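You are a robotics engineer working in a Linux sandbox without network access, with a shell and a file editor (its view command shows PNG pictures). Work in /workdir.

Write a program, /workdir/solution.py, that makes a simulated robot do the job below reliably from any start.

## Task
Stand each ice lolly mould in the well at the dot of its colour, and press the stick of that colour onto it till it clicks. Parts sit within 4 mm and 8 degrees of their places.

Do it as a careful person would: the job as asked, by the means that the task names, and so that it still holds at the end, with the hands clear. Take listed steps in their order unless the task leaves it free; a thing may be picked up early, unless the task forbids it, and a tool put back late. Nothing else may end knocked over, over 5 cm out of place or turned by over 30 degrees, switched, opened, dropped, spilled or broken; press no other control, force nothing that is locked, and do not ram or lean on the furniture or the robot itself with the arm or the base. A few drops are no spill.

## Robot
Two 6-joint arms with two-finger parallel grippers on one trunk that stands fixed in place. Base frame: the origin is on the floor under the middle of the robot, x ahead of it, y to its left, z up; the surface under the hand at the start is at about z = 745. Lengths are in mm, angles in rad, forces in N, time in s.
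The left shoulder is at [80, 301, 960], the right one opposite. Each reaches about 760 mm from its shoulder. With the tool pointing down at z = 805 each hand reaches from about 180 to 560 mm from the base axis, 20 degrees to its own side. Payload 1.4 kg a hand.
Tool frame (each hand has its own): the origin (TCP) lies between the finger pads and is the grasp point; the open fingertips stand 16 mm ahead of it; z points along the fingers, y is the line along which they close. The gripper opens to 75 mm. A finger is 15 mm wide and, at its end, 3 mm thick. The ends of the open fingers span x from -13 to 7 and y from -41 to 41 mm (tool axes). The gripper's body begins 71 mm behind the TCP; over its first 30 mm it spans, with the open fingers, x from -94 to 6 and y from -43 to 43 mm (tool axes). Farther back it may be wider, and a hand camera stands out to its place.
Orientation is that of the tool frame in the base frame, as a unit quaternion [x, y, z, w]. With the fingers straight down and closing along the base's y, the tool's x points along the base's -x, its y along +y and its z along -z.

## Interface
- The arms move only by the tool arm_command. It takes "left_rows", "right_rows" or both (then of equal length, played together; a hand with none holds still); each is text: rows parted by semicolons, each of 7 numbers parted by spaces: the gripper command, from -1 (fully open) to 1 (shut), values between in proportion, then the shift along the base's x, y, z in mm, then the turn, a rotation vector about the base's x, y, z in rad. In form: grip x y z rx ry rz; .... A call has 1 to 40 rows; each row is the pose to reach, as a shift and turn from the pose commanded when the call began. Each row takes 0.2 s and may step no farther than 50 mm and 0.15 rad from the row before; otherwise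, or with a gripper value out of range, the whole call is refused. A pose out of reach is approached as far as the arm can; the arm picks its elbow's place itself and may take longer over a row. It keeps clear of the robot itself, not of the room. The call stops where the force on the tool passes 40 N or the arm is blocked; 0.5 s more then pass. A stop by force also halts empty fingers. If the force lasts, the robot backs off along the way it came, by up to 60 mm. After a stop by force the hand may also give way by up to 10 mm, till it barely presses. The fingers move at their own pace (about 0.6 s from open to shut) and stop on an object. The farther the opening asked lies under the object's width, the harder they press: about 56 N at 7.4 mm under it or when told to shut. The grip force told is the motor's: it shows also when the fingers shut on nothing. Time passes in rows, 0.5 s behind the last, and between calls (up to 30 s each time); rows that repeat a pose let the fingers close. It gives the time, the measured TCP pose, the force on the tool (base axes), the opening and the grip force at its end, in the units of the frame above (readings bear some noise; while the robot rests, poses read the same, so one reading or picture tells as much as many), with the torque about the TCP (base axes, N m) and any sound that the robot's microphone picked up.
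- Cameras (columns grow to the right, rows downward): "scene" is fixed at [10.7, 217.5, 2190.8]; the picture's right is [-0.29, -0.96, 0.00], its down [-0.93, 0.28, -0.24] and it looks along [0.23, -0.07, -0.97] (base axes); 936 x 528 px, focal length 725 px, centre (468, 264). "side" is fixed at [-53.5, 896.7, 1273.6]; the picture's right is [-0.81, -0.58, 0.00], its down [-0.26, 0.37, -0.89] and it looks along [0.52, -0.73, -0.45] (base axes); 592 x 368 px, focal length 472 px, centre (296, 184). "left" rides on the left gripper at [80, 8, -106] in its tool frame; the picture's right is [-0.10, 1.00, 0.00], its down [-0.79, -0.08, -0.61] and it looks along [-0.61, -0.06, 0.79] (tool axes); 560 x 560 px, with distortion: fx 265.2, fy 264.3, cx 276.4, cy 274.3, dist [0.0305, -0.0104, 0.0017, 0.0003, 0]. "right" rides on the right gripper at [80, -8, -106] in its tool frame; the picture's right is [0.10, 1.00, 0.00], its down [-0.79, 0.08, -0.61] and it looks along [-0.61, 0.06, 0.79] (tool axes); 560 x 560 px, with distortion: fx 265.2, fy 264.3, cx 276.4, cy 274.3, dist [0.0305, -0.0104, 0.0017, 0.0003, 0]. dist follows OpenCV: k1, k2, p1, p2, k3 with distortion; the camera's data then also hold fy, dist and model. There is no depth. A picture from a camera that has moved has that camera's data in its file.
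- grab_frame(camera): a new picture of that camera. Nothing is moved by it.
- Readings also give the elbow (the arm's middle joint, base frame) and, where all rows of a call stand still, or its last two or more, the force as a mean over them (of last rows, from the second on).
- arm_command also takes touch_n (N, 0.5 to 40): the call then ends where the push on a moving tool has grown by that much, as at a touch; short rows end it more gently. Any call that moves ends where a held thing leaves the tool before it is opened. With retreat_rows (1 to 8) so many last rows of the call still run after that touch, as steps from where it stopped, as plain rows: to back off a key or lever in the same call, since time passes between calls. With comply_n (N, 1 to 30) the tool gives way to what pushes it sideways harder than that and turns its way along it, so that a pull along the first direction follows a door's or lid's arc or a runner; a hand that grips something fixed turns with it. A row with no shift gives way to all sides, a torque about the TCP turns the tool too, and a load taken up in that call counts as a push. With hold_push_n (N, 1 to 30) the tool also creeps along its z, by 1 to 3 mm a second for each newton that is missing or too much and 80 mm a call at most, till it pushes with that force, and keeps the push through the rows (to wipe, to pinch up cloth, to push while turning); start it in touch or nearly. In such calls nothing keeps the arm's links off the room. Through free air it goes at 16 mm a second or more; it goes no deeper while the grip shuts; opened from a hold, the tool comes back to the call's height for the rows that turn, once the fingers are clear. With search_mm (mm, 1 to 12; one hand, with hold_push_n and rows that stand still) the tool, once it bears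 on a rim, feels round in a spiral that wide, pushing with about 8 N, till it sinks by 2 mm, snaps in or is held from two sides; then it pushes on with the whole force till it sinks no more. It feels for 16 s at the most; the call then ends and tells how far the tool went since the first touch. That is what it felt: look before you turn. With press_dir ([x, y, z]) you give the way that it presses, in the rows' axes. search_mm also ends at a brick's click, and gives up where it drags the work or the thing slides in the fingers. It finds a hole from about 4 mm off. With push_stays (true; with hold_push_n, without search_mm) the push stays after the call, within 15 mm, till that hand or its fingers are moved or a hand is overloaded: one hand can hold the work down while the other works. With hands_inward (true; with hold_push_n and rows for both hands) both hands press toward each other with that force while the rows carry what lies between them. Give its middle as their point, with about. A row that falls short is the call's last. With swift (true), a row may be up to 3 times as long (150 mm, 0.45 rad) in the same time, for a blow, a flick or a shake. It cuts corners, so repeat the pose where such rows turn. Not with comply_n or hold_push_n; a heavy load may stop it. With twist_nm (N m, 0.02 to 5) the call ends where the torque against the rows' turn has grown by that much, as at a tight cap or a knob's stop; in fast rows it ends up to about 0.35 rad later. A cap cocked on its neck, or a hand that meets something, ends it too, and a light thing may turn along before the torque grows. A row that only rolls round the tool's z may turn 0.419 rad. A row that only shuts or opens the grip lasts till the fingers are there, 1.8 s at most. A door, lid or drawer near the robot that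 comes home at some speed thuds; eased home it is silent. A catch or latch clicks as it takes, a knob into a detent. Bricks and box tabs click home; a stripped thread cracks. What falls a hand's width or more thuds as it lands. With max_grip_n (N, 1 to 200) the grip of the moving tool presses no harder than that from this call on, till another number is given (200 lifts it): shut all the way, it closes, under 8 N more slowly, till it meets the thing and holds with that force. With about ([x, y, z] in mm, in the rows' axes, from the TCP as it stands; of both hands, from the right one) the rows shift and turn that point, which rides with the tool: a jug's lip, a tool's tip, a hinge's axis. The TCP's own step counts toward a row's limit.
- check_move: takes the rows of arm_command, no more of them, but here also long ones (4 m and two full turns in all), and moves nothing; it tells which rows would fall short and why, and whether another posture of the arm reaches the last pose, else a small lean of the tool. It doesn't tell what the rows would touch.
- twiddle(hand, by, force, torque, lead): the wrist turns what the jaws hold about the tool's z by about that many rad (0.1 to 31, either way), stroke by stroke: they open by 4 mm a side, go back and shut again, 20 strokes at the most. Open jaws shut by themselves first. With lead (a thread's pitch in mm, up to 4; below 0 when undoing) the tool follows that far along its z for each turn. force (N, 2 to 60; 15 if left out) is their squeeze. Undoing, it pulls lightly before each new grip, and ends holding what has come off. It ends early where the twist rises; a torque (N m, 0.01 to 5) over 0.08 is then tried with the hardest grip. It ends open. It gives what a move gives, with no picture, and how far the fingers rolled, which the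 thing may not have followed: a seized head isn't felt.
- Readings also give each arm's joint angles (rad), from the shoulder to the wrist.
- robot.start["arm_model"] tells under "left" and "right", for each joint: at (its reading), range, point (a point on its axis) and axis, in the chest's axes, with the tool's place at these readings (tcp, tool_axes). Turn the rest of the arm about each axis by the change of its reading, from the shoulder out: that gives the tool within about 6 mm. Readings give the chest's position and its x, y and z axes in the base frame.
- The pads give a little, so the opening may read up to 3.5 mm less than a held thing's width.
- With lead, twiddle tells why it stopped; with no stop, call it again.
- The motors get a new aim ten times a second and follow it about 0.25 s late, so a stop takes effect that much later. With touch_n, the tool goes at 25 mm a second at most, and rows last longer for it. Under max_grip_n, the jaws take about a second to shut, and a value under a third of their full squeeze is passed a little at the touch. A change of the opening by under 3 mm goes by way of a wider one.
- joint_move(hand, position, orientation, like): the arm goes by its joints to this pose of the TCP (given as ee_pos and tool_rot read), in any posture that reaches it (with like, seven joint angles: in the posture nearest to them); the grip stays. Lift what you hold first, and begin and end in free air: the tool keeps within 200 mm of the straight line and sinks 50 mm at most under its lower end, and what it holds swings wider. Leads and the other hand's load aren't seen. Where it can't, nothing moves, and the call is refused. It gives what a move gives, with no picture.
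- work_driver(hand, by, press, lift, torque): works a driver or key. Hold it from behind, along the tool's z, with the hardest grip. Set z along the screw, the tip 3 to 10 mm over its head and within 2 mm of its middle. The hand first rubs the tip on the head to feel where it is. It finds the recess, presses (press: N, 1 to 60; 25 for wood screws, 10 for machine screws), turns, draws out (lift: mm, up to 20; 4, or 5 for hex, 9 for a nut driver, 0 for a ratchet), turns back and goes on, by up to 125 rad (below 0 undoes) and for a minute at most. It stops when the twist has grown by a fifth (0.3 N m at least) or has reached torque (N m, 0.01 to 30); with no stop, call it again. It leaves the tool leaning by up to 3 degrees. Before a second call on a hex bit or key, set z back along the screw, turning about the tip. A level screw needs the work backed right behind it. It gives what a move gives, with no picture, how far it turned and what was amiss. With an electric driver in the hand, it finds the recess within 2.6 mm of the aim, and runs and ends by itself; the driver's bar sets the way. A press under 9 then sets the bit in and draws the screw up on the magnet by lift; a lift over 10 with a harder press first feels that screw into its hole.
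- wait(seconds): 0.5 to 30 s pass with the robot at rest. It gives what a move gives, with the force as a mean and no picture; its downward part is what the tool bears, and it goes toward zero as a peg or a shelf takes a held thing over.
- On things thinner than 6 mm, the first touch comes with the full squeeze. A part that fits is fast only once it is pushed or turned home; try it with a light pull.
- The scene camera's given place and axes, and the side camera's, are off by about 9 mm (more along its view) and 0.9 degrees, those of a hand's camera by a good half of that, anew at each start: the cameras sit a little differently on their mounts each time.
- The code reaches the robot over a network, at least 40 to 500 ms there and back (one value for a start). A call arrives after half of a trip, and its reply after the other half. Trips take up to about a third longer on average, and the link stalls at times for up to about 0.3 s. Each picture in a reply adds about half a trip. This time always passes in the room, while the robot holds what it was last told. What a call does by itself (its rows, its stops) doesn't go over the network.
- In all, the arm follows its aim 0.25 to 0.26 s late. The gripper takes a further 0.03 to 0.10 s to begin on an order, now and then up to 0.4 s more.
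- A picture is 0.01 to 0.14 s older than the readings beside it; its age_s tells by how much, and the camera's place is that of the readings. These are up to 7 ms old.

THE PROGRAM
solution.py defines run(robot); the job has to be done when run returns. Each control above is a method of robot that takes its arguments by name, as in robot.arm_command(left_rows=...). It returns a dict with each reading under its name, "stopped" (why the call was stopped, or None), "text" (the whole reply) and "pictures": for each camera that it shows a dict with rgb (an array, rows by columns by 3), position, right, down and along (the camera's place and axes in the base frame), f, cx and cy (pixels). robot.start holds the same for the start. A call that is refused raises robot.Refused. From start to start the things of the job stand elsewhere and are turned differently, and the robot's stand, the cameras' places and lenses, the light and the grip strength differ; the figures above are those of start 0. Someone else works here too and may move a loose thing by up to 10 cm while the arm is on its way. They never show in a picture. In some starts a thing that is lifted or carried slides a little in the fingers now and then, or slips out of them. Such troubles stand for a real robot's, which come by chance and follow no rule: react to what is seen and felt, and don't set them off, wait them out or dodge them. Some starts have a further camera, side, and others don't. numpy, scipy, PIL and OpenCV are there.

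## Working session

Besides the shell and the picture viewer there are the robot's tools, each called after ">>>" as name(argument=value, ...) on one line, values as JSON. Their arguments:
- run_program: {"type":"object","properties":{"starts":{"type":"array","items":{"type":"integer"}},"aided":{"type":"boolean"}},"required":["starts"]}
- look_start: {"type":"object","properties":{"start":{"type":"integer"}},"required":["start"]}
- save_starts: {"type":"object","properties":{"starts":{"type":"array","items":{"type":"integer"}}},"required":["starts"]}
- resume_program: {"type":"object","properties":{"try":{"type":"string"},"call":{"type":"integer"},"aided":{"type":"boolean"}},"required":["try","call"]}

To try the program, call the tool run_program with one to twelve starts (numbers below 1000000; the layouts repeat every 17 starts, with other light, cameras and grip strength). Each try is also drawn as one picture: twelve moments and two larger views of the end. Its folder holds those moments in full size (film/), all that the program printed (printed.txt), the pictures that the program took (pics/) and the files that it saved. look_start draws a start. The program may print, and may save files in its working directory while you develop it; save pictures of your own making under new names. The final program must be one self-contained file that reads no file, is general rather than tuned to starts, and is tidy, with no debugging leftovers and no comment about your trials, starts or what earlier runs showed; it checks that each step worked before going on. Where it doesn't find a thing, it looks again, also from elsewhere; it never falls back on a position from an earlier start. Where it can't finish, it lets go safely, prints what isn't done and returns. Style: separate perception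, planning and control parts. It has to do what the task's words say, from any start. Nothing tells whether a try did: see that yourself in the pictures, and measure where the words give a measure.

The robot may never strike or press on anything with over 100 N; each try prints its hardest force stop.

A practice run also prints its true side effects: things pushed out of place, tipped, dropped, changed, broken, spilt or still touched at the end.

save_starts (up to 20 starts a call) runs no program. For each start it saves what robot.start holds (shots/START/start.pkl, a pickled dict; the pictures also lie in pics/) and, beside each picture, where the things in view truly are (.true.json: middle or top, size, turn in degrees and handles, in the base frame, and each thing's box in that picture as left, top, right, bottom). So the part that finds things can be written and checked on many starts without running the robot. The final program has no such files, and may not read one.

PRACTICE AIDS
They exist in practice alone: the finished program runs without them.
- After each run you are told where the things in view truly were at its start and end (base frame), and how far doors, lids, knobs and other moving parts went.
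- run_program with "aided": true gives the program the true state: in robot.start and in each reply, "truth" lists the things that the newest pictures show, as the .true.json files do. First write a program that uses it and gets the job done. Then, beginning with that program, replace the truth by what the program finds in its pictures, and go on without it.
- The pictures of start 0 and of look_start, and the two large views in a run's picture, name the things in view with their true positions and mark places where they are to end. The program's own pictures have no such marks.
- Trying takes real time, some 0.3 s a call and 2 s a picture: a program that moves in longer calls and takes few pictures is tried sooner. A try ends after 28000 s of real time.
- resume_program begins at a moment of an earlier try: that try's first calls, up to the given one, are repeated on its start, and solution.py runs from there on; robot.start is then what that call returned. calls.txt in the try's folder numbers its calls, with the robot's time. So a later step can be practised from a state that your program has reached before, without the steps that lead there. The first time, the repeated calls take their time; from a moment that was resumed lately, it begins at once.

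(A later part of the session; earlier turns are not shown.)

View /workdir/v/scenes0.png

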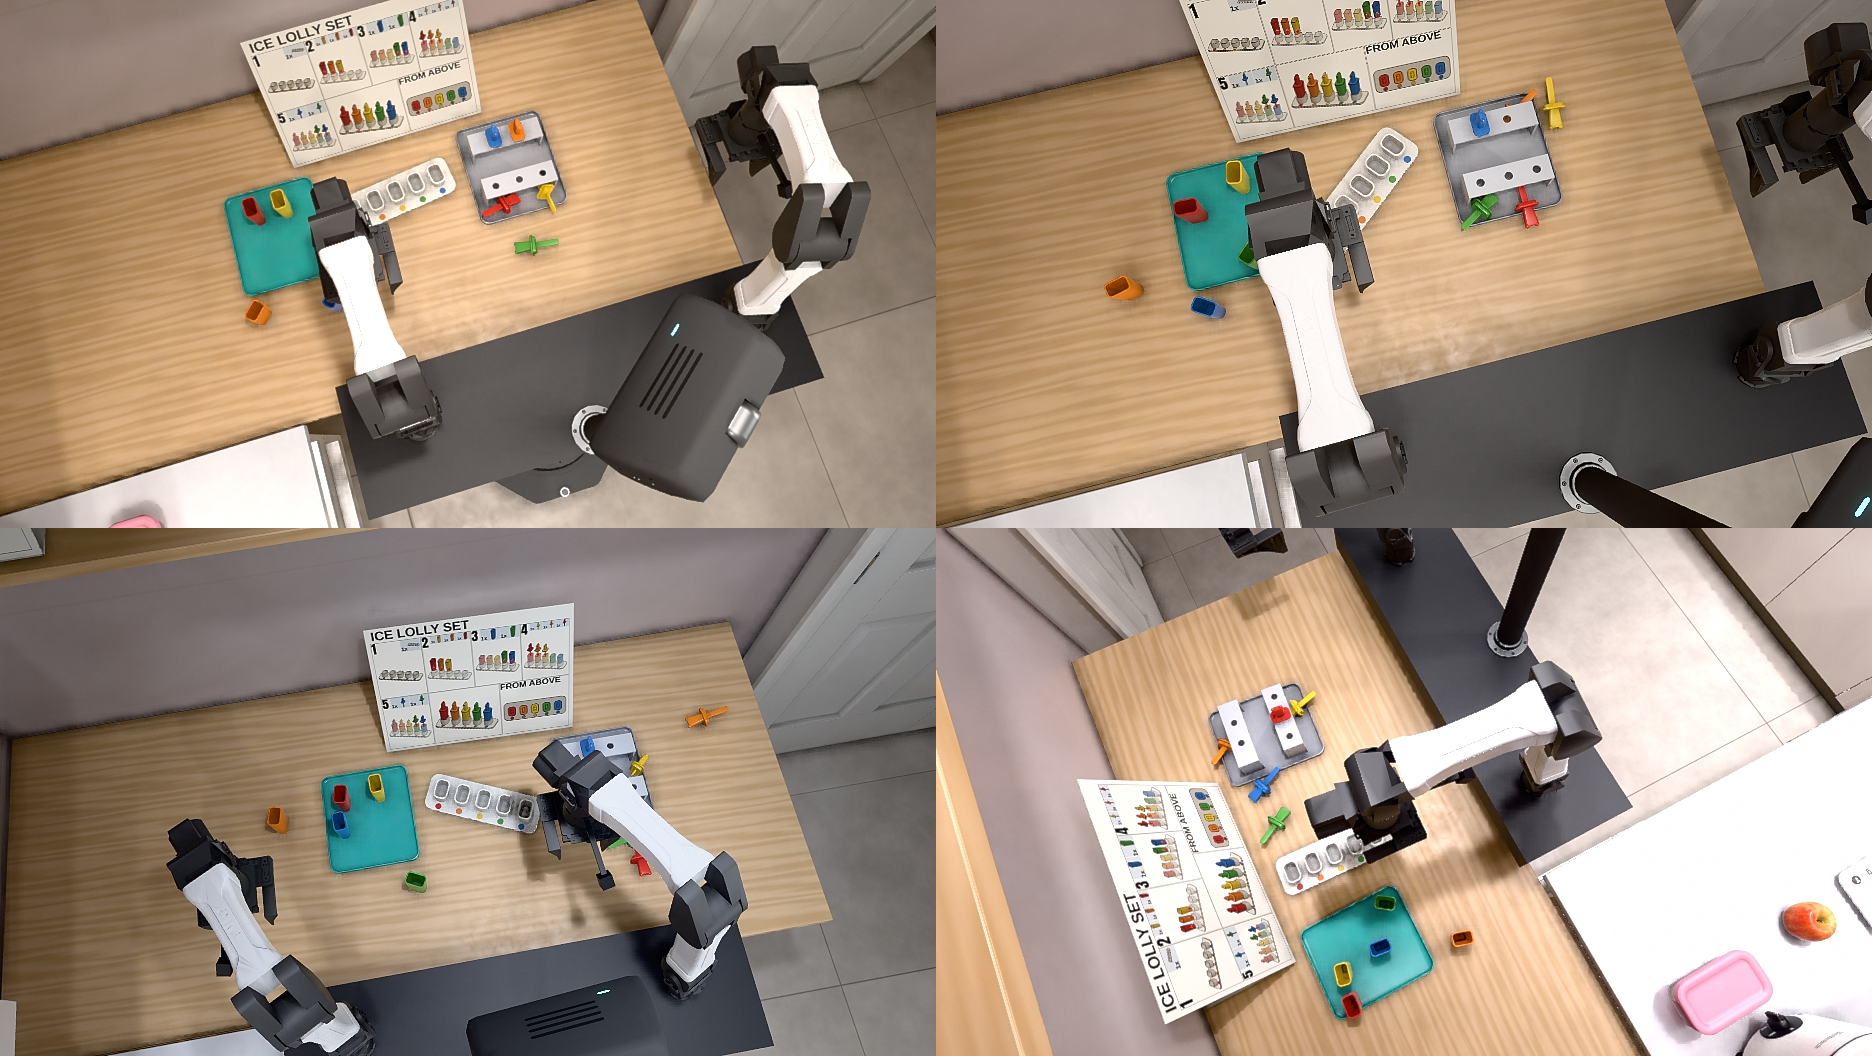

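View /workdir/v/scenes1.png

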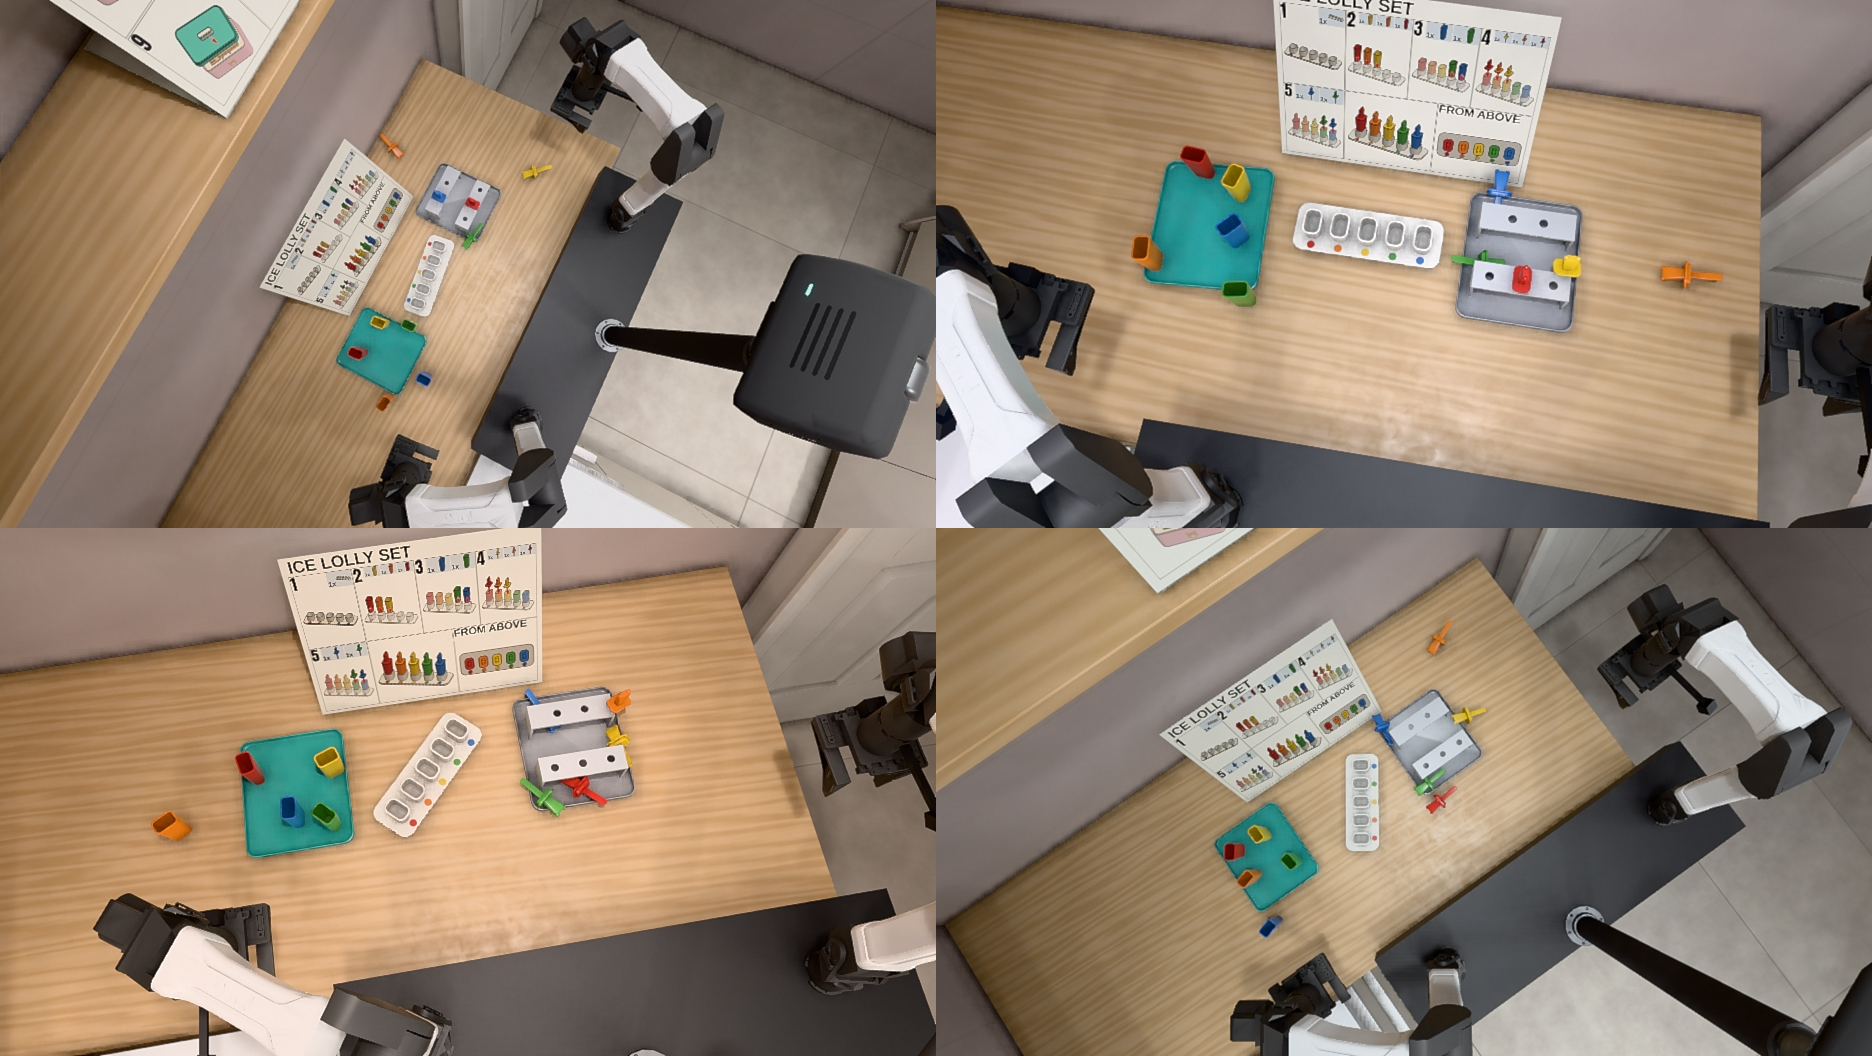

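View /workdir/v/scenes2.png

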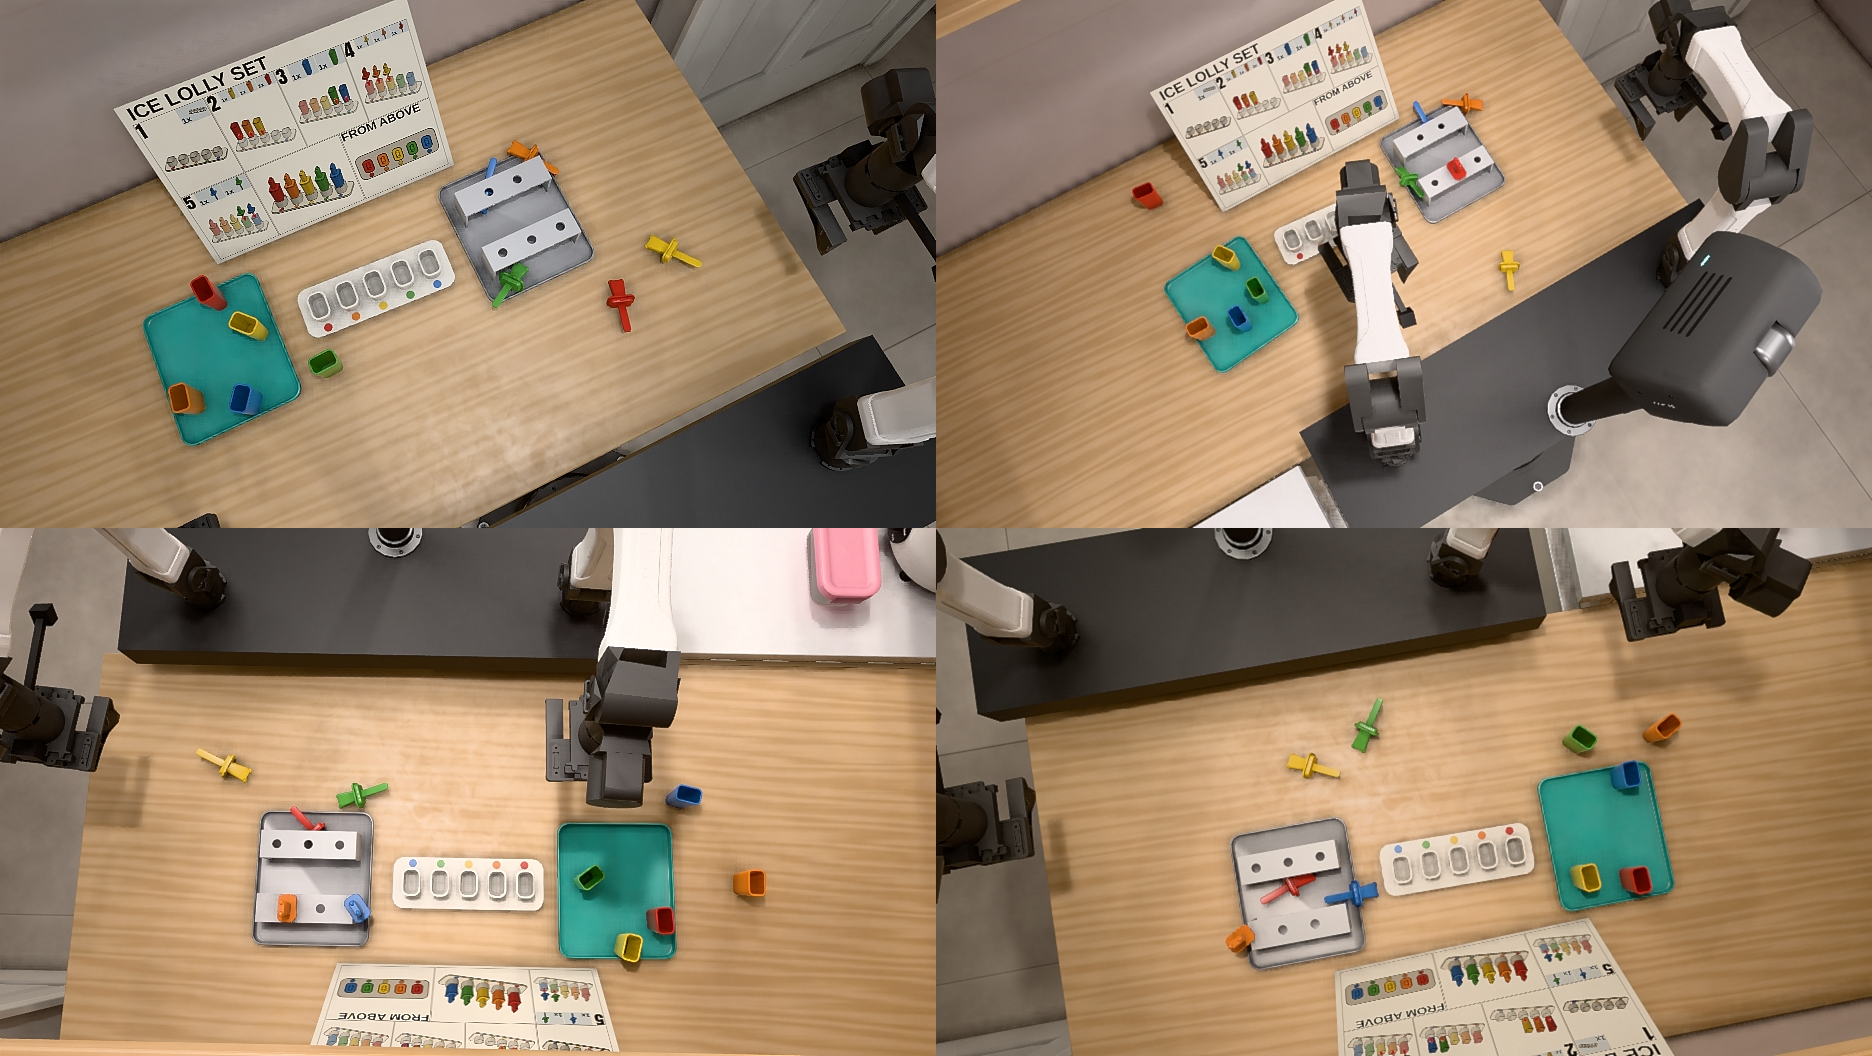

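View /workdir/v/scenes3.png

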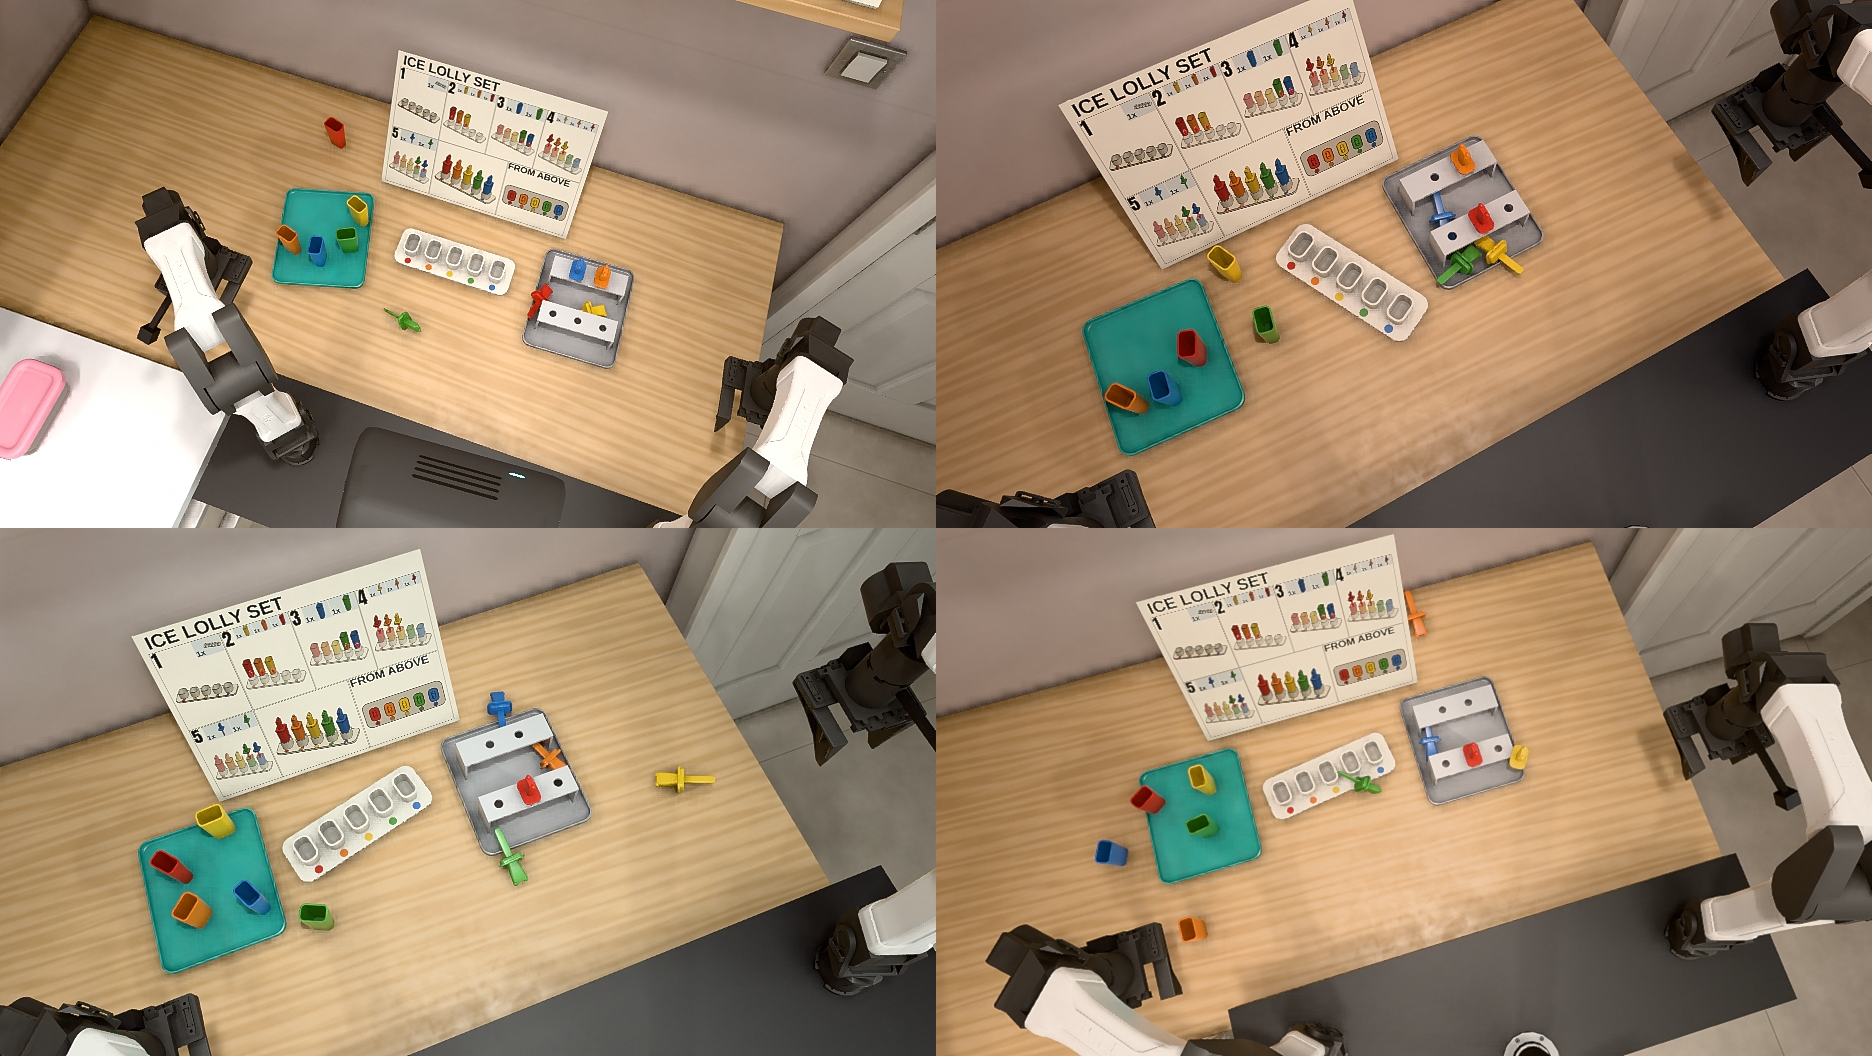

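>>> look_start(start=16)

```text
time_s: 0.0
left_ee_pos: [188.4, 525.1, 963.8]
left_tool_rot: [-0.002, 1.0, 0.005, -0.003]
left_ft_force: [0.2, -1.0, -0.1]
left_torque: [-0.02, -0.02, 0.03]
left_finger_gap: 74.9
left_grip_force: 0.1
left_joint angles: [-0.909, 0.042, 0.0, 1.85, 1.246, 1.583, -0.906]
left_elbow: [76.6, 320.9, 1223.0]
right_ee_pos: [306.8, -379.2, 960.5]
right_tool_rot: [0.001, 1.0, -0.004, -0.006]
right_ft_force: [0.0, 0.1, 0.5]
right_torque: [-0.02, 0.03, -0.01]
right_finger_gap: 74.9
right_grip_force: 0.0
right_joint angles: [-0.262, 0.122, 0.0, 1.775, 1.253, 1.58, -0.26]
right_elbow: [110.2, -313.0, 1223.6]
chest position: [-0.0, -0.0, 960.0]
chest axes: [[1.0, 0.0004, 0.0], [-0.0004, 1.0, 0.0], [0.0, 0.0, 1.0]]
pictures: runs/002_start16/pics/000_scene.png, runs/002_start16/pics/000_right.png, runs/002_start16/pics/000_left.png, runs/002_start16/pics/000_side.png
```

>>> save_starts(starts=[17,18,19,20,21,22,23,24,25,26,27,28,29,30,31,32,33])

```text
shots/17: start.pkl, pics/000_scene.true.json, pics/000_right.true.json, pics/000_left.true.json, pics/000_side.true.json
shots/18: start.pkl, pics/000_scene.true.json, pics/000_right.true.json, pics/000_left.true.json, pics/000_side.true.json
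shots/19: start.pkl, pics/000_scene.true.json, pics/000_right.true.json, pics/000_left.true.json, pics/000_side.true.json
shots/20: start.pkl, pics/000_scene.true.json, pics/000_right.true.json, pics/000_left.true.json, pics/000_side.true.json
shots/21: start.pkl, pics/000_scene.true.json, pics/000_right.true.json, pics/000_left.true.json, pics/000_side.true.json
shots/22: start.pkl, pics/000_scene.true.json, pics/000_right.true.json, pics/000_left.true.json, pics/000_side.true.json
shots/23: start.pkl, pics/000_scene.true.json, pics/000_right.true.json, pics/000_left.true.json, pics/000_side.true.json
shots/24: start.pkl, pics/000_scene.true.json, pics/000_right.true.json, pics/000_left.true.json, pics/000_side.true.json
shots/25: start.pkl, pics/000_scene.true.json, pics/000_right.true.json, pics/000_left.true.json, pics/000_side.true.json
shots/26: start.pkl, pics/000_scene.true.json, pics/000_right.true.json, pics/000_left.true.json, pics/000_side.true.json
shots/27: start.pkl, pics/000_scene.true.json, pics/000_right.true.json, pics/000_left.true.json, pics/000_side.true.json
shots/28: start.pkl, pics/000_scene.true.json, pics/000_right.true.json, pics/000_left.true.json, pics/000_side.true.json
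shots/29: start.pkl, pics/000_scene.true.json, pics/000_right.true.json, pics/000_left.true.json, pics/000_side.true.json
shots/30: start.pkl, pics/000_scene.true.json, pics/000_right.true.json, pics/000_left.true.json, pics/000_side.true.json
shots/31: start.pkl, pics/000_scene.true.json, pics/000_right.true.json, pics/000_left.true.json, pics/000_side.true.json
shots/32: start.pkl, pics/000_scene.true.json, pics/000_right.true.json, pics/000_left.true.json, pics/000_side.true.json
shots/33: start.pkl, pics/000_scene.true.json, pics/000_right.true.json, pics/000_left.true.json, pics/000_side.true.json
```

```bash
cd /workdir; python3 - <<'E'
import json,glob,pickle
import numpy as np
def T(s):
    T={}
    for f in glob.glob(f'shots/{s}/pics/*.true.json'):
        for t in json.load(open(f))['things']: T[t['name']]=t
    return T
for s in range(17):
    a,b=T(s),T(s+17)
    d=pickle.load(open(f'shots/{s+17}/start.pkl','rb'))
    print(s+17,max(np.abs(np.array(a[n]['centre'])-b[n]['centre']).max() for n in a if n in b),list(d['pictures']),d['pictures']['scene']['position'],d['pictures']['scene']['f'],d['pictures']['scene']['rgb'].shape,d['pictures']['left']['f'],d['pictures']['left']['rgb'].shape,d['left_ee_pos'],d['right_ee_pos'], d['pictures'].get('side',{}).get('position'))
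E
python3 -c "
from PIL import Image
a=Image.open('runs/002_start16/pics/000_scene.png');b=Image.open('runs/002_start16/pics/000_side.png')
W=Image.new('RGB',(936+592*2,736));W.paste(a,(0,0));W.paste(b.resize((1184,736),Image.LANCZOS),(936,0));W.save('v/a.png')"
```

```text
17 0.0 ['scene', 'right', 'left', 'side'] [ 206.5  211.2 1865.8] 725.3 (528, 936, 3) 265.2 (560, 560, 3) [223.6, 610.3, 967.6] [308.2, -375.7, 964.2] [ 371.1 1007.7 1273.7]
18 1.0 ['scene', 'right', 'left', 'side'] [ 189.   151.8 1908.5] 677.1 (528, 936, 3) 265.2 (560, 560, 3) [184.9, 526.8, 985.6] [308.7, -374.8, 964.3] [ 618.9 -792.3 1173.1]
19 0.0 ['scene', 'right', 'left', 'side'] [ 131.1 -322.  1895. ] 629.9 (528, 936, 3) 265.2 (560, 560, 3) [278.1, 442.3, 963.6] [280.2, -181.8, 1019.7] [   51.8 -1028.2  1113.1]
20 1.0 ['scene', 'right', 'left', 'side'] [  39.4   45.2 1828.4] 725.3 (528, 936, 3) 265.2 (560, 560, 3) [195.4, 527.4, 986.4] [305.2, -383.8, 962.9] [ 190.7  991.8 1128.3]
21 0.0 ['scene', 'right', 'left', 'side'] [ 484.5  -99.5 1916.9] 452.5 (528, 936, 3) 265.2 (560, 560, 3) [252.4, 476.3, 1001.6] [274.9, -450.3, 965.1] [-110.7 -589.3 1956.8]
22 1.0 ['scene', 'right', 'left', 'side'] [  65.8  402.5 2152. ] 697.6 (528, 936, 3) 265.2 (560, 560, 3) [318.1, 235.3, 998.2] [297.6, -398.4, 964.1] [ -46.   862.4 1219.6]
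23 0.0 ['scene', 'right', 'left', 'side'] [ 154.7  104.6 1901.6] 694.7 (528, 936, 3) 265.2 (560, 560, 3) [178.8, 524.9, 965.4] [311.2, -371.1, 963.2] [ 627.7 1106.8 1197.7]
24 0.0 ['scene', 'right', 'left', 'side'] [  86.    80.5 1813.5] 706.5 (528, 936, 3) 265.2 (560, 560, 3) [170.2, 531.8, 965.1] [312.1, -359.9, 963.3] [ 358.1 1067.5 1142.1]
25 1.0 ['scene', 'right', 'left', 'side'] [ 235.9  235.3 1801.3] 725.3 (528, 936, 3) 265.2 (560, 560, 3) [225.3, 503.9, 1007.8] [322.3, -86.1, 967.5] [  70.7 -707.6 1122. ]
26 1.0 ['scene', 'right', 'left', 'side'] [ 121.3  268.5 1827.5] 725.3 (528, 936, 3) 265.2 (560, 560, 3) [211.2, 515.3, 986.1] [298.5, -399.2, 962.8] [-198.3  716.6 1268. ]
27 1.0 ['scene', 'right', 'left', 'side'] [ -26.8  -39.9 2169.9] 725.3 (528, 936, 3) 265.2 (560, 560, 3) [217.3, 511.7, 1021.9] [298.5, -407.8, 963.3] [ 534.1  979.2 1272.6]
28 0.0 ['scene', 'right', 'left', 'side'] [ 189.7  209.1 1890.9] 552.3 (528, 936, 3) 265.2 (560, 560, 3) [289.0, 321.6, 964.9] [312.4, -362.0, 962.4] [  23.1 1029.8 1089.3]
29 1.0 ['scene', 'right', 'left', 'side'] [ 130.5 -138.6 1824.8] 580.1 (528, 936, 3) 265.2 (560, 560, 3) [209.4, 515.1, 964.1] [300.4, -399.2, 982.6] [ 184.   986.8 1128.9]
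30 0.0 ['scene', 'right', 'left', 'side'] [ 204.6  130.5 1853.4] 662.8 (528, 936, 3) 265.2 (560, 560, 3) [219.2, 509.7, 1008.2] [297.2, -410.2, 1010.6] [ -16.4 -745.2 1214.9]
31 1.0 ['scene', 'right', 'left', 'side'] [  94.3  112.2 1813. ] 705.6 (528, 936, 3) 265.2 (560, 560, 3) [205.1, 522.7, 964.0] [301.1, -394.0, 963.5] [-444.1 1000.5 1129.4]
32 0.0 ['scene', 'right', 'left', 'side'] [ 179.9   60.8 1877.2] 725.3 (528, 936, 3) 265.2 (560, 560, 3) [204.5, 517.7, 965.5] [301.6, -393.4, 964.6] [ 504.6 -854.2 1112.6]
33 1.0 ['scene', 'right', 'left', 'side'] [  -2.9 -167.  2162.3] 725.3 (528, 936, 3) 265.2 (560, 560, 3) [188.7, 525.0, 996.2] [307.3, -379.7, 986.4] [  27.6 -734.2 1138.6]
```

View /workdir/v/a.png

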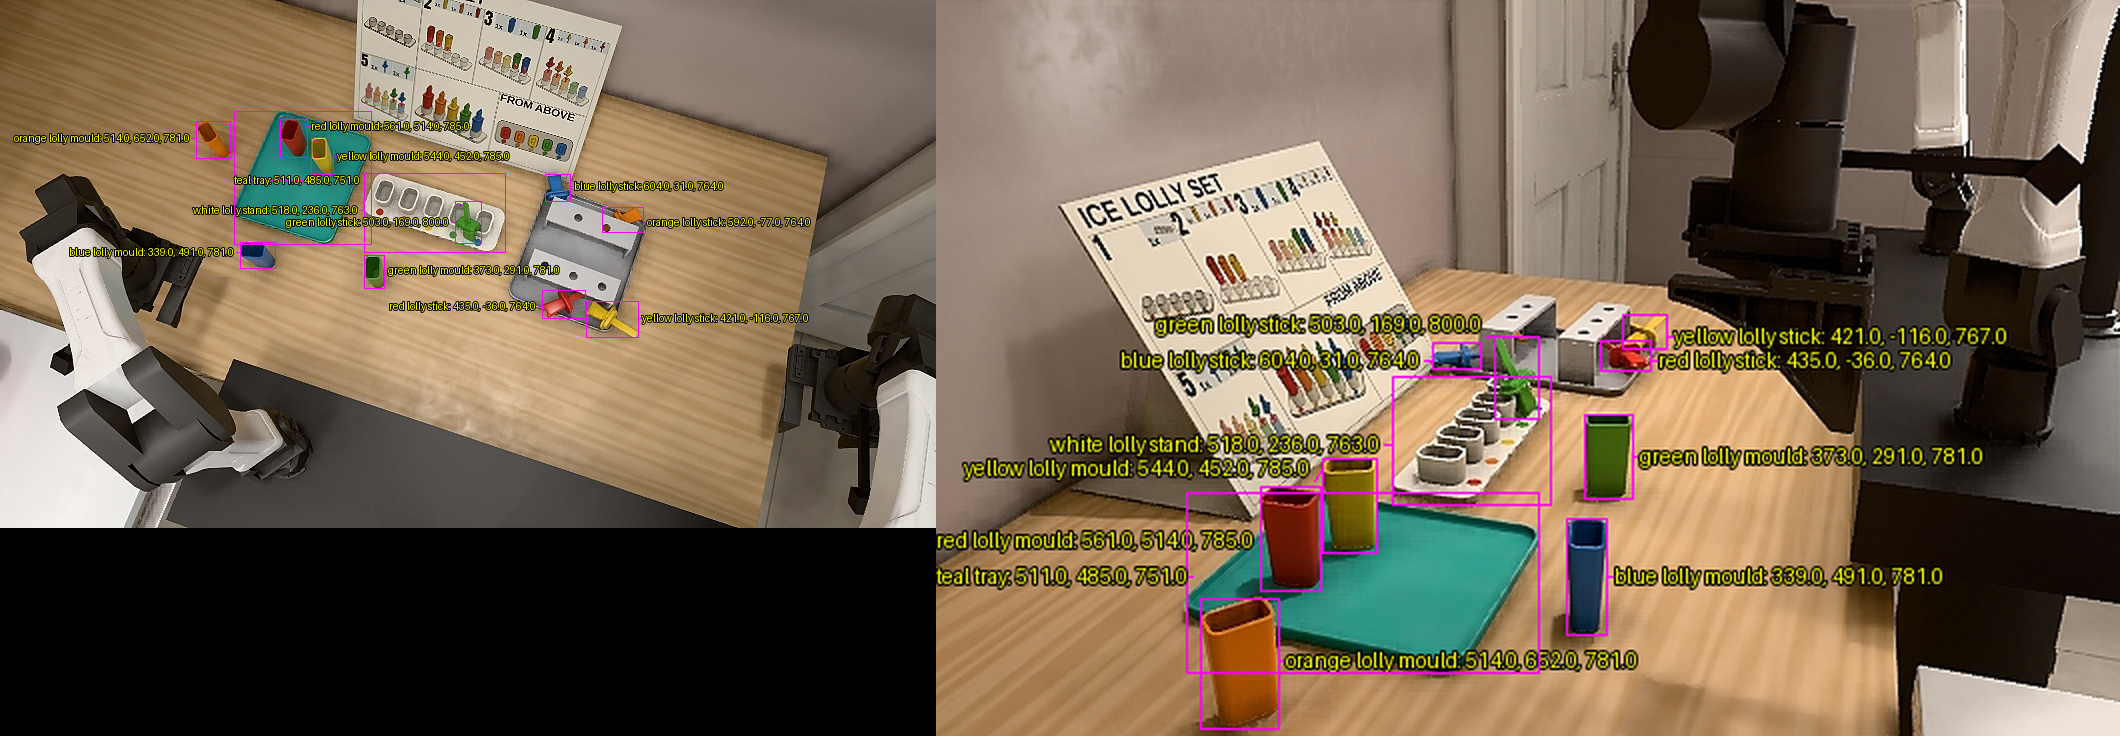

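```bash
cd /workdir; cat > kin0.py <<'E'
import pickle,numpy as np
from scipy.spatial.transform import Rotation as Rot
np.set_printoptions(precision=3,suppress=True,linewidth=150)
def zero(m):
    P=np.array(m['point'],float);A=np.array(m['axis'],float);q=np.array(m['at']);tcp=np.array(m['tcp'],float);T=np.array(m['tool_axes'],float).T
    q0=np.array([0,0,0,np.pi/2,np.pi/2,np.pi/2,0])
    for j in range(7):
        if j==2: continue
        R=Rot.from_rotvec(A[j]/np.linalg.norm(A[j])*(q0[j]-q[j])).as_matrix()
        P[j+1:]=(P[j+1:]-P[j])@R.T+P[j];A[j+1:]=A[j+1:]@R.T;tcp=R@(tcp-P[j])+P[j];T=R@T
    return P,A,tcp,T
for s in (0,5):
  d=pickle.load(open(f'shots/{s}/start.pkl','rb'))
  for h in('left','right'):
    P,A,t,T=zero(d['arm_model'][h]);print(h);print(np.c_[P,A]);print(t,T.ravel())
E
python3 kin0.py
```

```text
left
[[ 60.    300.    -40.9     0.      0.     -1.   ]
 [ 80.042 299.993   0.     -0.      1.      0.   ]
 [ 80.042 299.993   0.      0.      0.      0.   ]
 [ 80.021 299.98  264.01   -0.      1.      0.   ]
 [325.045 299.997 324.043  -0.      1.      0.   ]
 [364.498 300.008 250.019   1.      0.     -0.   ]
 [325.002 299.971 214.742   0.      0.      1.   ]]
[280.989 300.038  83.679] [-1.  0. -0.  0.  1. -0.  0. -0. -1.]
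right
[[  60.    -300.     -40.9      0.       0.       1.   ]
 [  80.009 -299.974    0.      -0.       1.       0.   ]
 [  80.009 -299.974    0.       0.       0.       0.   ]
 [  79.934 -299.949  263.972   -0.       1.       0.   ]
 [ 324.97  -299.908  324.035   -0.       1.      -0.   ]
 [ 364.48  -300.029  250.043   -1.      -0.      -0.   ]
 [ 325.005 -299.972  214.731    0.       0.      -1.   ]]
[ 281.019 -299.953   83.679] [-1. -0.  0. -0.  1.  0. -0.  0. -1.]
left
[[ 60.    300.    -40.9     0.      0.     -1.   ]
 [ 79.965 299.997  -0.      0.      1.      0.   ]
 [ 79.965 299.997  -0.      0.      0.      0.   ]
 [ 79.972 299.937 263.951   0.      1.     -0.   ]
 [324.955 299.963 323.985   0.      1.     -0.   ]
 [364.485 299.951 249.993   1.     -0.      0.   ]
 [324.948 299.994 214.68   -0.     -0.      1.   ]]
[280.989 300.08   83.726] [-1. -0.  0. -0.  1.  0. -0.  0. -1.]
right
[[  60.    -300.     -40.9      0.       0.       1.   ]
 [  79.986 -299.979    0.       0.       1.       0.   ]
 [  79.986 -299.979    0.       0.       0.       0.   ]
 [  79.961 -299.972  263.952    0.       1.      -0.   ]
 [ 324.973 -300.003  323.989    0.       1.      -0.   ]
 [ 364.534 -300.065  250.057   -1.       0.      -0.   ]
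 [ 325.026 -300.058  214.685    0.      -0.      -1.   ]]
[ 281.046 -300.001   83.73 ] [-1.  0.  0.  0.  1. -0. -0. -0. -1.]
```

```bash
cd /workdir; mkdir -p dev; cat > dev/base0.py <<'E'
import time, os, pickle
import numpy as np
from scipy.spatial.transform import Rotation as Rot
R0=np.diag([-1.,1,-1])
def rv(v): return Rot.from_rotvec(v).as_matrix()
def Rz(a): return rv([0,0,np.radians(a)])
def Ry(a): return rv([0,np.radians(a),0])
def Rx(a): return rv([np.radians(a),0,0])
def down(yaw=0,tilt=0,side=0): return Rz(yaw)@Ry(-tilt)@Rx(side)@R0
class Bot:
    def __init__(s,robot):
        s.r=robot;s.last=robot.start;s.grip={'left':-1,'right':-1};s.log=[]
    def pose(s,h):
        return np.array(s.last[h+'_ee_pos']),Rot.from_quat(s.last[h+'_tool_rot']).as_matrix()
    def go(s,h,p,R=None,grip=None,step=40,hold=1,**k):
        p0,Ra=s.pose(h)
        if R is None:R=Ra
        if grip is not None:s.grip[h]=grip
        d=np.array(p)-p0;w=Rot.from_matrix(R@Ra.T).as_rotvec()
        n=int(max(1,np.ceil(np.linalg.norm(d)/step),np.ceil(np.linalg.norm(w)/.14)))
        rows=[[s.grip[h],*(d*min(i,n)/n),*(w*min(i,n)/n)] for i in range(1,n+1+hold)]
        t=time.time()
        s.last=s.r.arm_command(**{h+'_rows':';'.join(' '.join('%.4f'%v for v in r) for r in rows)},**k)
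        p1,R1=s.pose(h)
        print('go',h,np.round(p),'err',np.round(p1-p,1),np.round(np.degrees(Rot.from_matrix(R1@R.T).as_rotvec()),1),'F',s.last[h+'_ft_force'],s.last['stopped'],list(s.last.get('pictures',{})),'dt %.1f'%(time.time()-t),'T',s.last['time_s'])
        return s.last
    def snap(s,c,tag=''):
        t=time.time()
        r=s.r.grab_frame(camera=c)
        s.log.append(dict(tag=tag,cam=c,reply=r,last={k:v for k,v in s.last.items() if k!='pictures'}))
        print('snap',len(s.log)-1,c,tag,'dt %.1f'%(time.time()-t))
        return r
    def save(s): pickle.dump(s.log,open('log.pkl','wb'))
E
cat dev/base0.py > solution.py; cat >> solution.py <<'E'
def run(robot):
    print(os.getcwd(),os.listdir('.'),os.cpu_count(),os.path.exists('/workdir/dev'),dir(robot))
    b=Bot(robot)
    r=b.go('right',[300,-60,900],down(0,0))
    print(r['text']); print(r.keys())
    r=b.snap('right');print(r['text']);print(r.keys())
    for yaw,tilt,d in [(0,0,40),(40,20,30),(80,30,20),(80,0,20),(-30,10,30)]:
        R=down(yaw,tilt)
        b.go('right',np.array([336,-22,790])-R[:,2]*d,R)
        b.snap('right','green')
    b.snap('side')
    b.go('right',[330,-60,880],down(0,20))
    b.snap('right','rack')
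    b.go('right',[450,-25,880],down(20,20))
    b.snap('right','rack')
    b.go('right',[520,-25,880],down(30,20))
    b.snap('right','rack')
    b.go('right',[380,-150,880],down(50,20))
    b.snap('right','rack')
    b.go('right',[300,-300,950],down(0,0))
    b.go('left',[450,230,900],down(0,10))
    b.snap('left','stand')
    b.go('left',[500,230,830],down(0,10))
    b.snap('left','stand')
    b.go('left',[500,230,830],down(-60,10))
    b.snap('left','stand')
    b.snap('side')
    b.go('left',[379,318,860],down(0,0))
    b.snap('left','mould')
    b.go('left',[379,318,840],down(-61,0))
    b.snap('left','mould')
    b.go('left',[379,318,860],down(0,0),grip=1,hold=4)
    b.snap('left','shut')
    b.snap('side');b.snap('scene')
    t=time.process_time();a=np.random.rand(1000,1000);a@a;x=0
    for i in range(3000000):x+=i
    print('cpu',time.process_time()-t)
    b.save()
E
python3 -c "
import time,numpy as np
t=time.process_time();a=np.random.rand(1000,1000);a@a;x=0
for i in range(3000000):x+=i
print(time.process_time()-t)"
```

```text
0.359968319
```

>>> run_program(starts=[0], aided=true)

```text
start 0: the program ran to its end; ended at 48 s after 37 calls; force stops 0; side effects: none; picture: runs/004_start0/film.png
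truly, at the start (base frame, mm): white lolly stand middle [525.0, 227.0, 763.0], turned -82.0 degrees; red lolly mould middle [561.0, 514.0, 785.0], turned -86.0 degrees; orange lolly mould middle [354.0, 552.0, 781.0], turned -132.0 degrees; yellow lolly mould middle [561.0, 456.0, 785.0], turned -88.0 degrees; green lolly mould middle [379.0, 318.0, 781.0], turned -61.0 degrees; blue lolly mould middle [337.0, 403.0, 781.0], turned 46.0 degrees; red lolly stick middle [436.0, 26.0, 766.0], turned -74.0 degrees; orange lolly stick middle [568.0, -48.0, 802.0], turned -90.0 degrees; yellow lolly stick middle [429.0, -72.0, 773.0], turned 84.0 degrees; green lolly stick middle [336.0, -22.0, 762.0], turned 79.0 degrees; blue lolly stick middle [568.0, 2.0, 802.0], turned -90.0 degrees; teal tray middle [511.0, 485.0, 751.0], turned -90.0 degrees
truly, at the end (base frame, mm): white lolly stand middle [525.0, 227.0, 763.0], turned -82.0 degrees; red lolly mould middle [561.0, 514.0, 785.0], turned -86.0 degrees; orange lolly mould middle [354.0, 552.0, 781.0], turned -132.0 degrees; yellow lolly mould middle [561.0, 456.0, 785.0], turned -88.0 degrees; green lolly mould middle [379.0, 318.0, 781.0], turned -61.0 degrees; blue lolly mould middle [337.0, 403.0, 781.0], turned 46.0 degrees; red lolly stick middle [436.0, 26.0, 766.0], turned -74.0 degrees; orange lolly stick middle [568.0, -48.0, 802.0], turned -90.0 degrees; yellow lolly stick middle [429.0, -72.0, 773.0], turned 84.0 degrees; green lolly stick middle [336.0, -22.0, 762.0], turned 79.0 degrees; blue lolly stick middle [568.0, 2.0, 802.0], turned -90.0 degrees; teal tray middle [511.0, 485.0, 751.0], turned -90.0 degrees; ice lolly leaflet middle [747.0, 212.0, 878.0], turned -89.0 degrees; grey tray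 middle [518.0, -22.0, 775.0], turned -90.0 degrees
nt angles', 'left_elbow', 'right_ee_pos', 'right_tool_rot', 'right_ft_force', 'right_torque', 'right_finger_gap', 'right_grip_force', 'right_joint angles', 'right_elbow', "right joints allow a turn about the tool's z of", 'chest position', 'chest axes', 'truth', 'pictures'])
snap 0 right  dt 1.4
taken
dict_keys(['stopped', 'text', 'taken', 'truth', 'pictures'])
go right [336. -22. 830.] err [1.3 0.1 2.5] [ 0.1  0.3 -0.1] F [-1.1, -0.3, -0.2] None [] dt 1.0 T 4.9
snap 1 right green dt 1.3
go right [328. -29. 818.] err [ 2.2  0.8 -6.5] [-0.9 -0.1 -0.8] F [1.5, 0.9, -0.2] None [] dt 1.7 T 7.5
snap 2 right green dt 1.3
go right [334. -32. 807.] err [-2.1  2.6 -0.5] [0.4 0.2 0.7] F [0.4, -0.7, 0.6] None [] dt 1.4 T 10.2
snap 3 right green dt 1.5
go right [336. -22. 810.] err [ 0.2 -1.8  6.2] [ 1.  -0.2  0.6] F [-1.4, -0.6, 0.3] None [] dt 1.4 T 12.5
snap 4 right green dt 1.3
go right [331. -19. 820.] err [-1.7  2.6 -7.4] [0.2 1.  0.3] F [0.9, 0.5, -0.4] None [] dt 3.4 T 16.7
snap 5 right green dt 1.8
snap 6 side  dt 0.7
go right [330 -60 880] err [1.6 1.  2.7] [ 0.2  0.3 -0.7] F [0.8, 1.1, 0.2] None [] dt 1.1 T 19.4
snap 7 right rack dt 1.2
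go right [450 -25 880] err [-0.2 -2.2  5. ] [ 0.8 -1.3 -0. ] F [-1.8, -0.7, -0.2] None [] dt 1.4 T 21.8
snap 8 right rack dt 1.8
go right [520 -25 880] err [ 0.3  0.4 -2.8] [-0.5  0.1  0.1] F [-3.1, -0.8, -0.3] None [] dt 1.1 T 23.7
snap 9 right rack dt 1.4
go right [ 380 -150  880] err [ 0.1 -0.5 -2.6] [-0.7  1.2 -0.3] F [1.2, 0.1, 0.1] None [] dt 1.9 T 26.1
snap 10 right rack dt 1.5
go right [ 300 -300  950] err [-2.   1.6 -3.2] [ 0.5 -0.3  1.3] F [1.0, -0.7, -0.9] None [] dt 2.1 T 29.0
go left [450 230 900] err [-5.5  1.7  2.4] [-0.2  0.2 -0.4] F [-1.1, 1.3, 0.1] None [] dt 2.5 T 31.1
snap 11 left stand dt 1.5
go left [500 230 830] err [ 0.1 -4.4  1.4] [-0.2 -0.1 -0. ] F [-1.0, 0.1, 0.5] None [] dt 1.5 T 33.2
snap 12 left stand dt 1.4
go left [500 230 830] err [ 8.4  4.8 -0.2] [ 0.5 -1.2  0.9] F [1.7, -0.5, -0.2] None [] dt 2.2 T 36.4
snap 13 left stand dt 1.9
snap 14 side  dt 0.8
go left [379 318 860] err [-0.5 -3.9 -6.6] [-1.3  0.2 -1. ] F [2.3, -0.4, -0.1] None [] dt 2.2 T 39.9
snap 15 left mould dt 1.4
go left [379 318 840] err [-3.7  1.9  0.5] [-0.1  0.5  1.4] F [1.4, 0.2, -1.6] None [] dt 2.1 T 43.0
snap 16 left mould dt 1.8
go left [379 318 860] err [ 0.1 -1.1  2.1] [ 0.5 -0.6 -1.6] F [-1.1, -0.9, 0.4] None [] dt 2.2 T 46.6
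snap 17 left shut dt 1.4
snap 18 side  dt 0.8
snap 19 scene  dt 1.2
cpu 0.13934652399999992
```

```bash
cd /workdir; ls runs/004_start0 runs/004_start0/pics | head -40; head -c 2200 runs/004_start0/printed.txt; head -5 runs/004_start0/calls.txt
cat > dev/mont.py <<'E'
import sys
from PIL import Image,ImageDraw
def mont(ims,out,cols=3,scale=1,labels=None):
    ims=[(Image.open(i) if isinstance(i,str) else Image.fromarray(i)).convert('RGB') for i in ims]
    ims=[i.resize((int(i.width*scale),int(i.height*scale)),Image.LANCZOS) for i in ims]
    w=max(i.width for i in ims);h=max(i.height for i in ims)
    W=Image.new('RGB',(w*min(cols,len(ims)),h*((len(ims)+cols-1)//cols)))
    for k,i in enumerate(ims):
        if labels: ImageDraw.Draw(i).text((3,3),str(labels[k]),fill=(255,0,255))
        W.paste(i,((k%cols)*w,(k//cols)*h))
    W.save(out)
E
python3 -c "
import sys;sys.path.insert(0,'dev')
from mont import *;import pickle
L=pickle.load(open('runs/004_start0/log.pkl','rb'))
g=lambda i:list(L[i]['reply']['pictures'].values())[0]['rgb']
mont([g(i) for i in(2,3,4,5,8,10)],'v/a.png')
mont([g(i) for i in(11,12,13,15,16,17)],'v/b.png')
"
```

```text
runs/004_start0:
calls.txt
film
film.png
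log.pkl
pics
printed.txt
solution.py

runs/004_start0/pics:
000_left.json
000_left.png
000_right.json
000_right.png
000_scene.json
000_scene.png
000_side.json
000_side.png
002_right.json
002_right.png
004_right.json
004_right.png
007_right.json
007_right.png
009_right.json
009_right.png
012_right.json
012_right.png
015_right.json
015_right.png
016_side.json
016_side.png
018_right.json
018_right.png
021_right.json
021_right.png
023_right.json
023_right.png
025_right.json
025_right.png
/workdir/runs/004_start0 ['.link', 'solution.py', 'printed.txt', 'pics'] 2 True ['Refused', '__class__', '__delattr__', '__dict__', '__dir__', '__doc__', '__eq__', '__firstlineno__', '__format__', '__ge__', '__getattr__', '__getattribute__', '__getstate__', '__gt__', '__hash__', '__init__', '__init_subclass__', '__le__', '__lt__', '__module__', '__ne__', '__new__', '__reduce__', '__reduce_ex__', '__repr__', '__setattr__', '__sizeof__', '__static_attributes__', '__str__', '__subclasshook__', '__weakref__', '_answer', '_n', 'start']
go right [300 -60 900] err [-2.2 -3.   1.4] [ 0.3  0.  -0.1] F [-0.2, -0.9, 0.4] None [] dt 1.7 T 2.7
time_s: 2.7
left_ee_pos: [276.9, 317.4, 1007.1]
left_tool_rot: [0.006, 1.0, 0.0, 0.002]
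left_ft_force: [-0.4, 0.7, 0.2]
left_torque: [0.0, -0.01, 0.01]
left_finger_gap: 75.0
left_grip_force: 0.1
left_joint angles: [-0.065, -0.04, 0.0, 1.756, 1.422, 1.571, -0.077]
left_elbow: [71.6, 302.0, 1224.2]
right_ee_pos: [297.8, -63.0, 901.4]
right_tool_rot: [0.001, 1.0, 0.003, 0.0]
right_ft_force: [-0.2, -0.9, 0.4]
right_torque: [-0.01, -0.01, 0.01]
right_finger_gap: 75.2
right_grip_force: 0.0
right_joint angles: [0.698, 0.4, 0.0, 1.656, 1.082, 1.567, 0.7]
right_elbow: [156.9, -224.3, 1199.9]
right joints allow a turn about the tool's z of: [1.222, -2.793]
chest position: [-0.2, 0.1, 960.0]
chest axes: [[1.0, 0.0, 0.0], [0.0, 1.0, 0.0], [0.0, 0.0, 1.0]]
dict_keys(['stopped', 'text', 'time_s', 'left_ee_pos', 'left_tool_rot', 'left_ft_force', 'left_torque', 'left_finger_gap', 'left_grip_force', 'left_joint angles', 'left_elbow', 'right_ee_pos', 'right_tool_rot', 'right_ft_force', 'right_torque', 'right_finger_gap', 'right_grip_force', 'right_joint angles', 'right_elbow', "right joints allow a turn about the tool's z of", 'chest position', 'chest axes', 'truth', 'pictures'])
snap 0 right  dt 1.4
taken
dict_keys(['stopped', 'text', 'taken', 'truth', 'pictures'])
go right [336. -22. 830.] err [1.3 0.1 2.5] [ 0.1  0.3 -0.1] F [-1.1, -0.3, -0.2] None [] dt 1.0 T 4.9
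snap 1 right green dt 1.3
go right [328. -29. 818.] err [ 2.2  0.8 -6.5] [-0.9 -0.1 -0.8] F [1.5, 0.9, -0.2] None [] dt 1.7 T 7.5
snap 2 right green dt 1.3
go right [334. -32. 807.] err [-21 2.7 s arm_command
2 3.1 s grab_frame
3 4.9 s arm_command
4 5.2 s grab_frame
5 7.5 s arm_command
```

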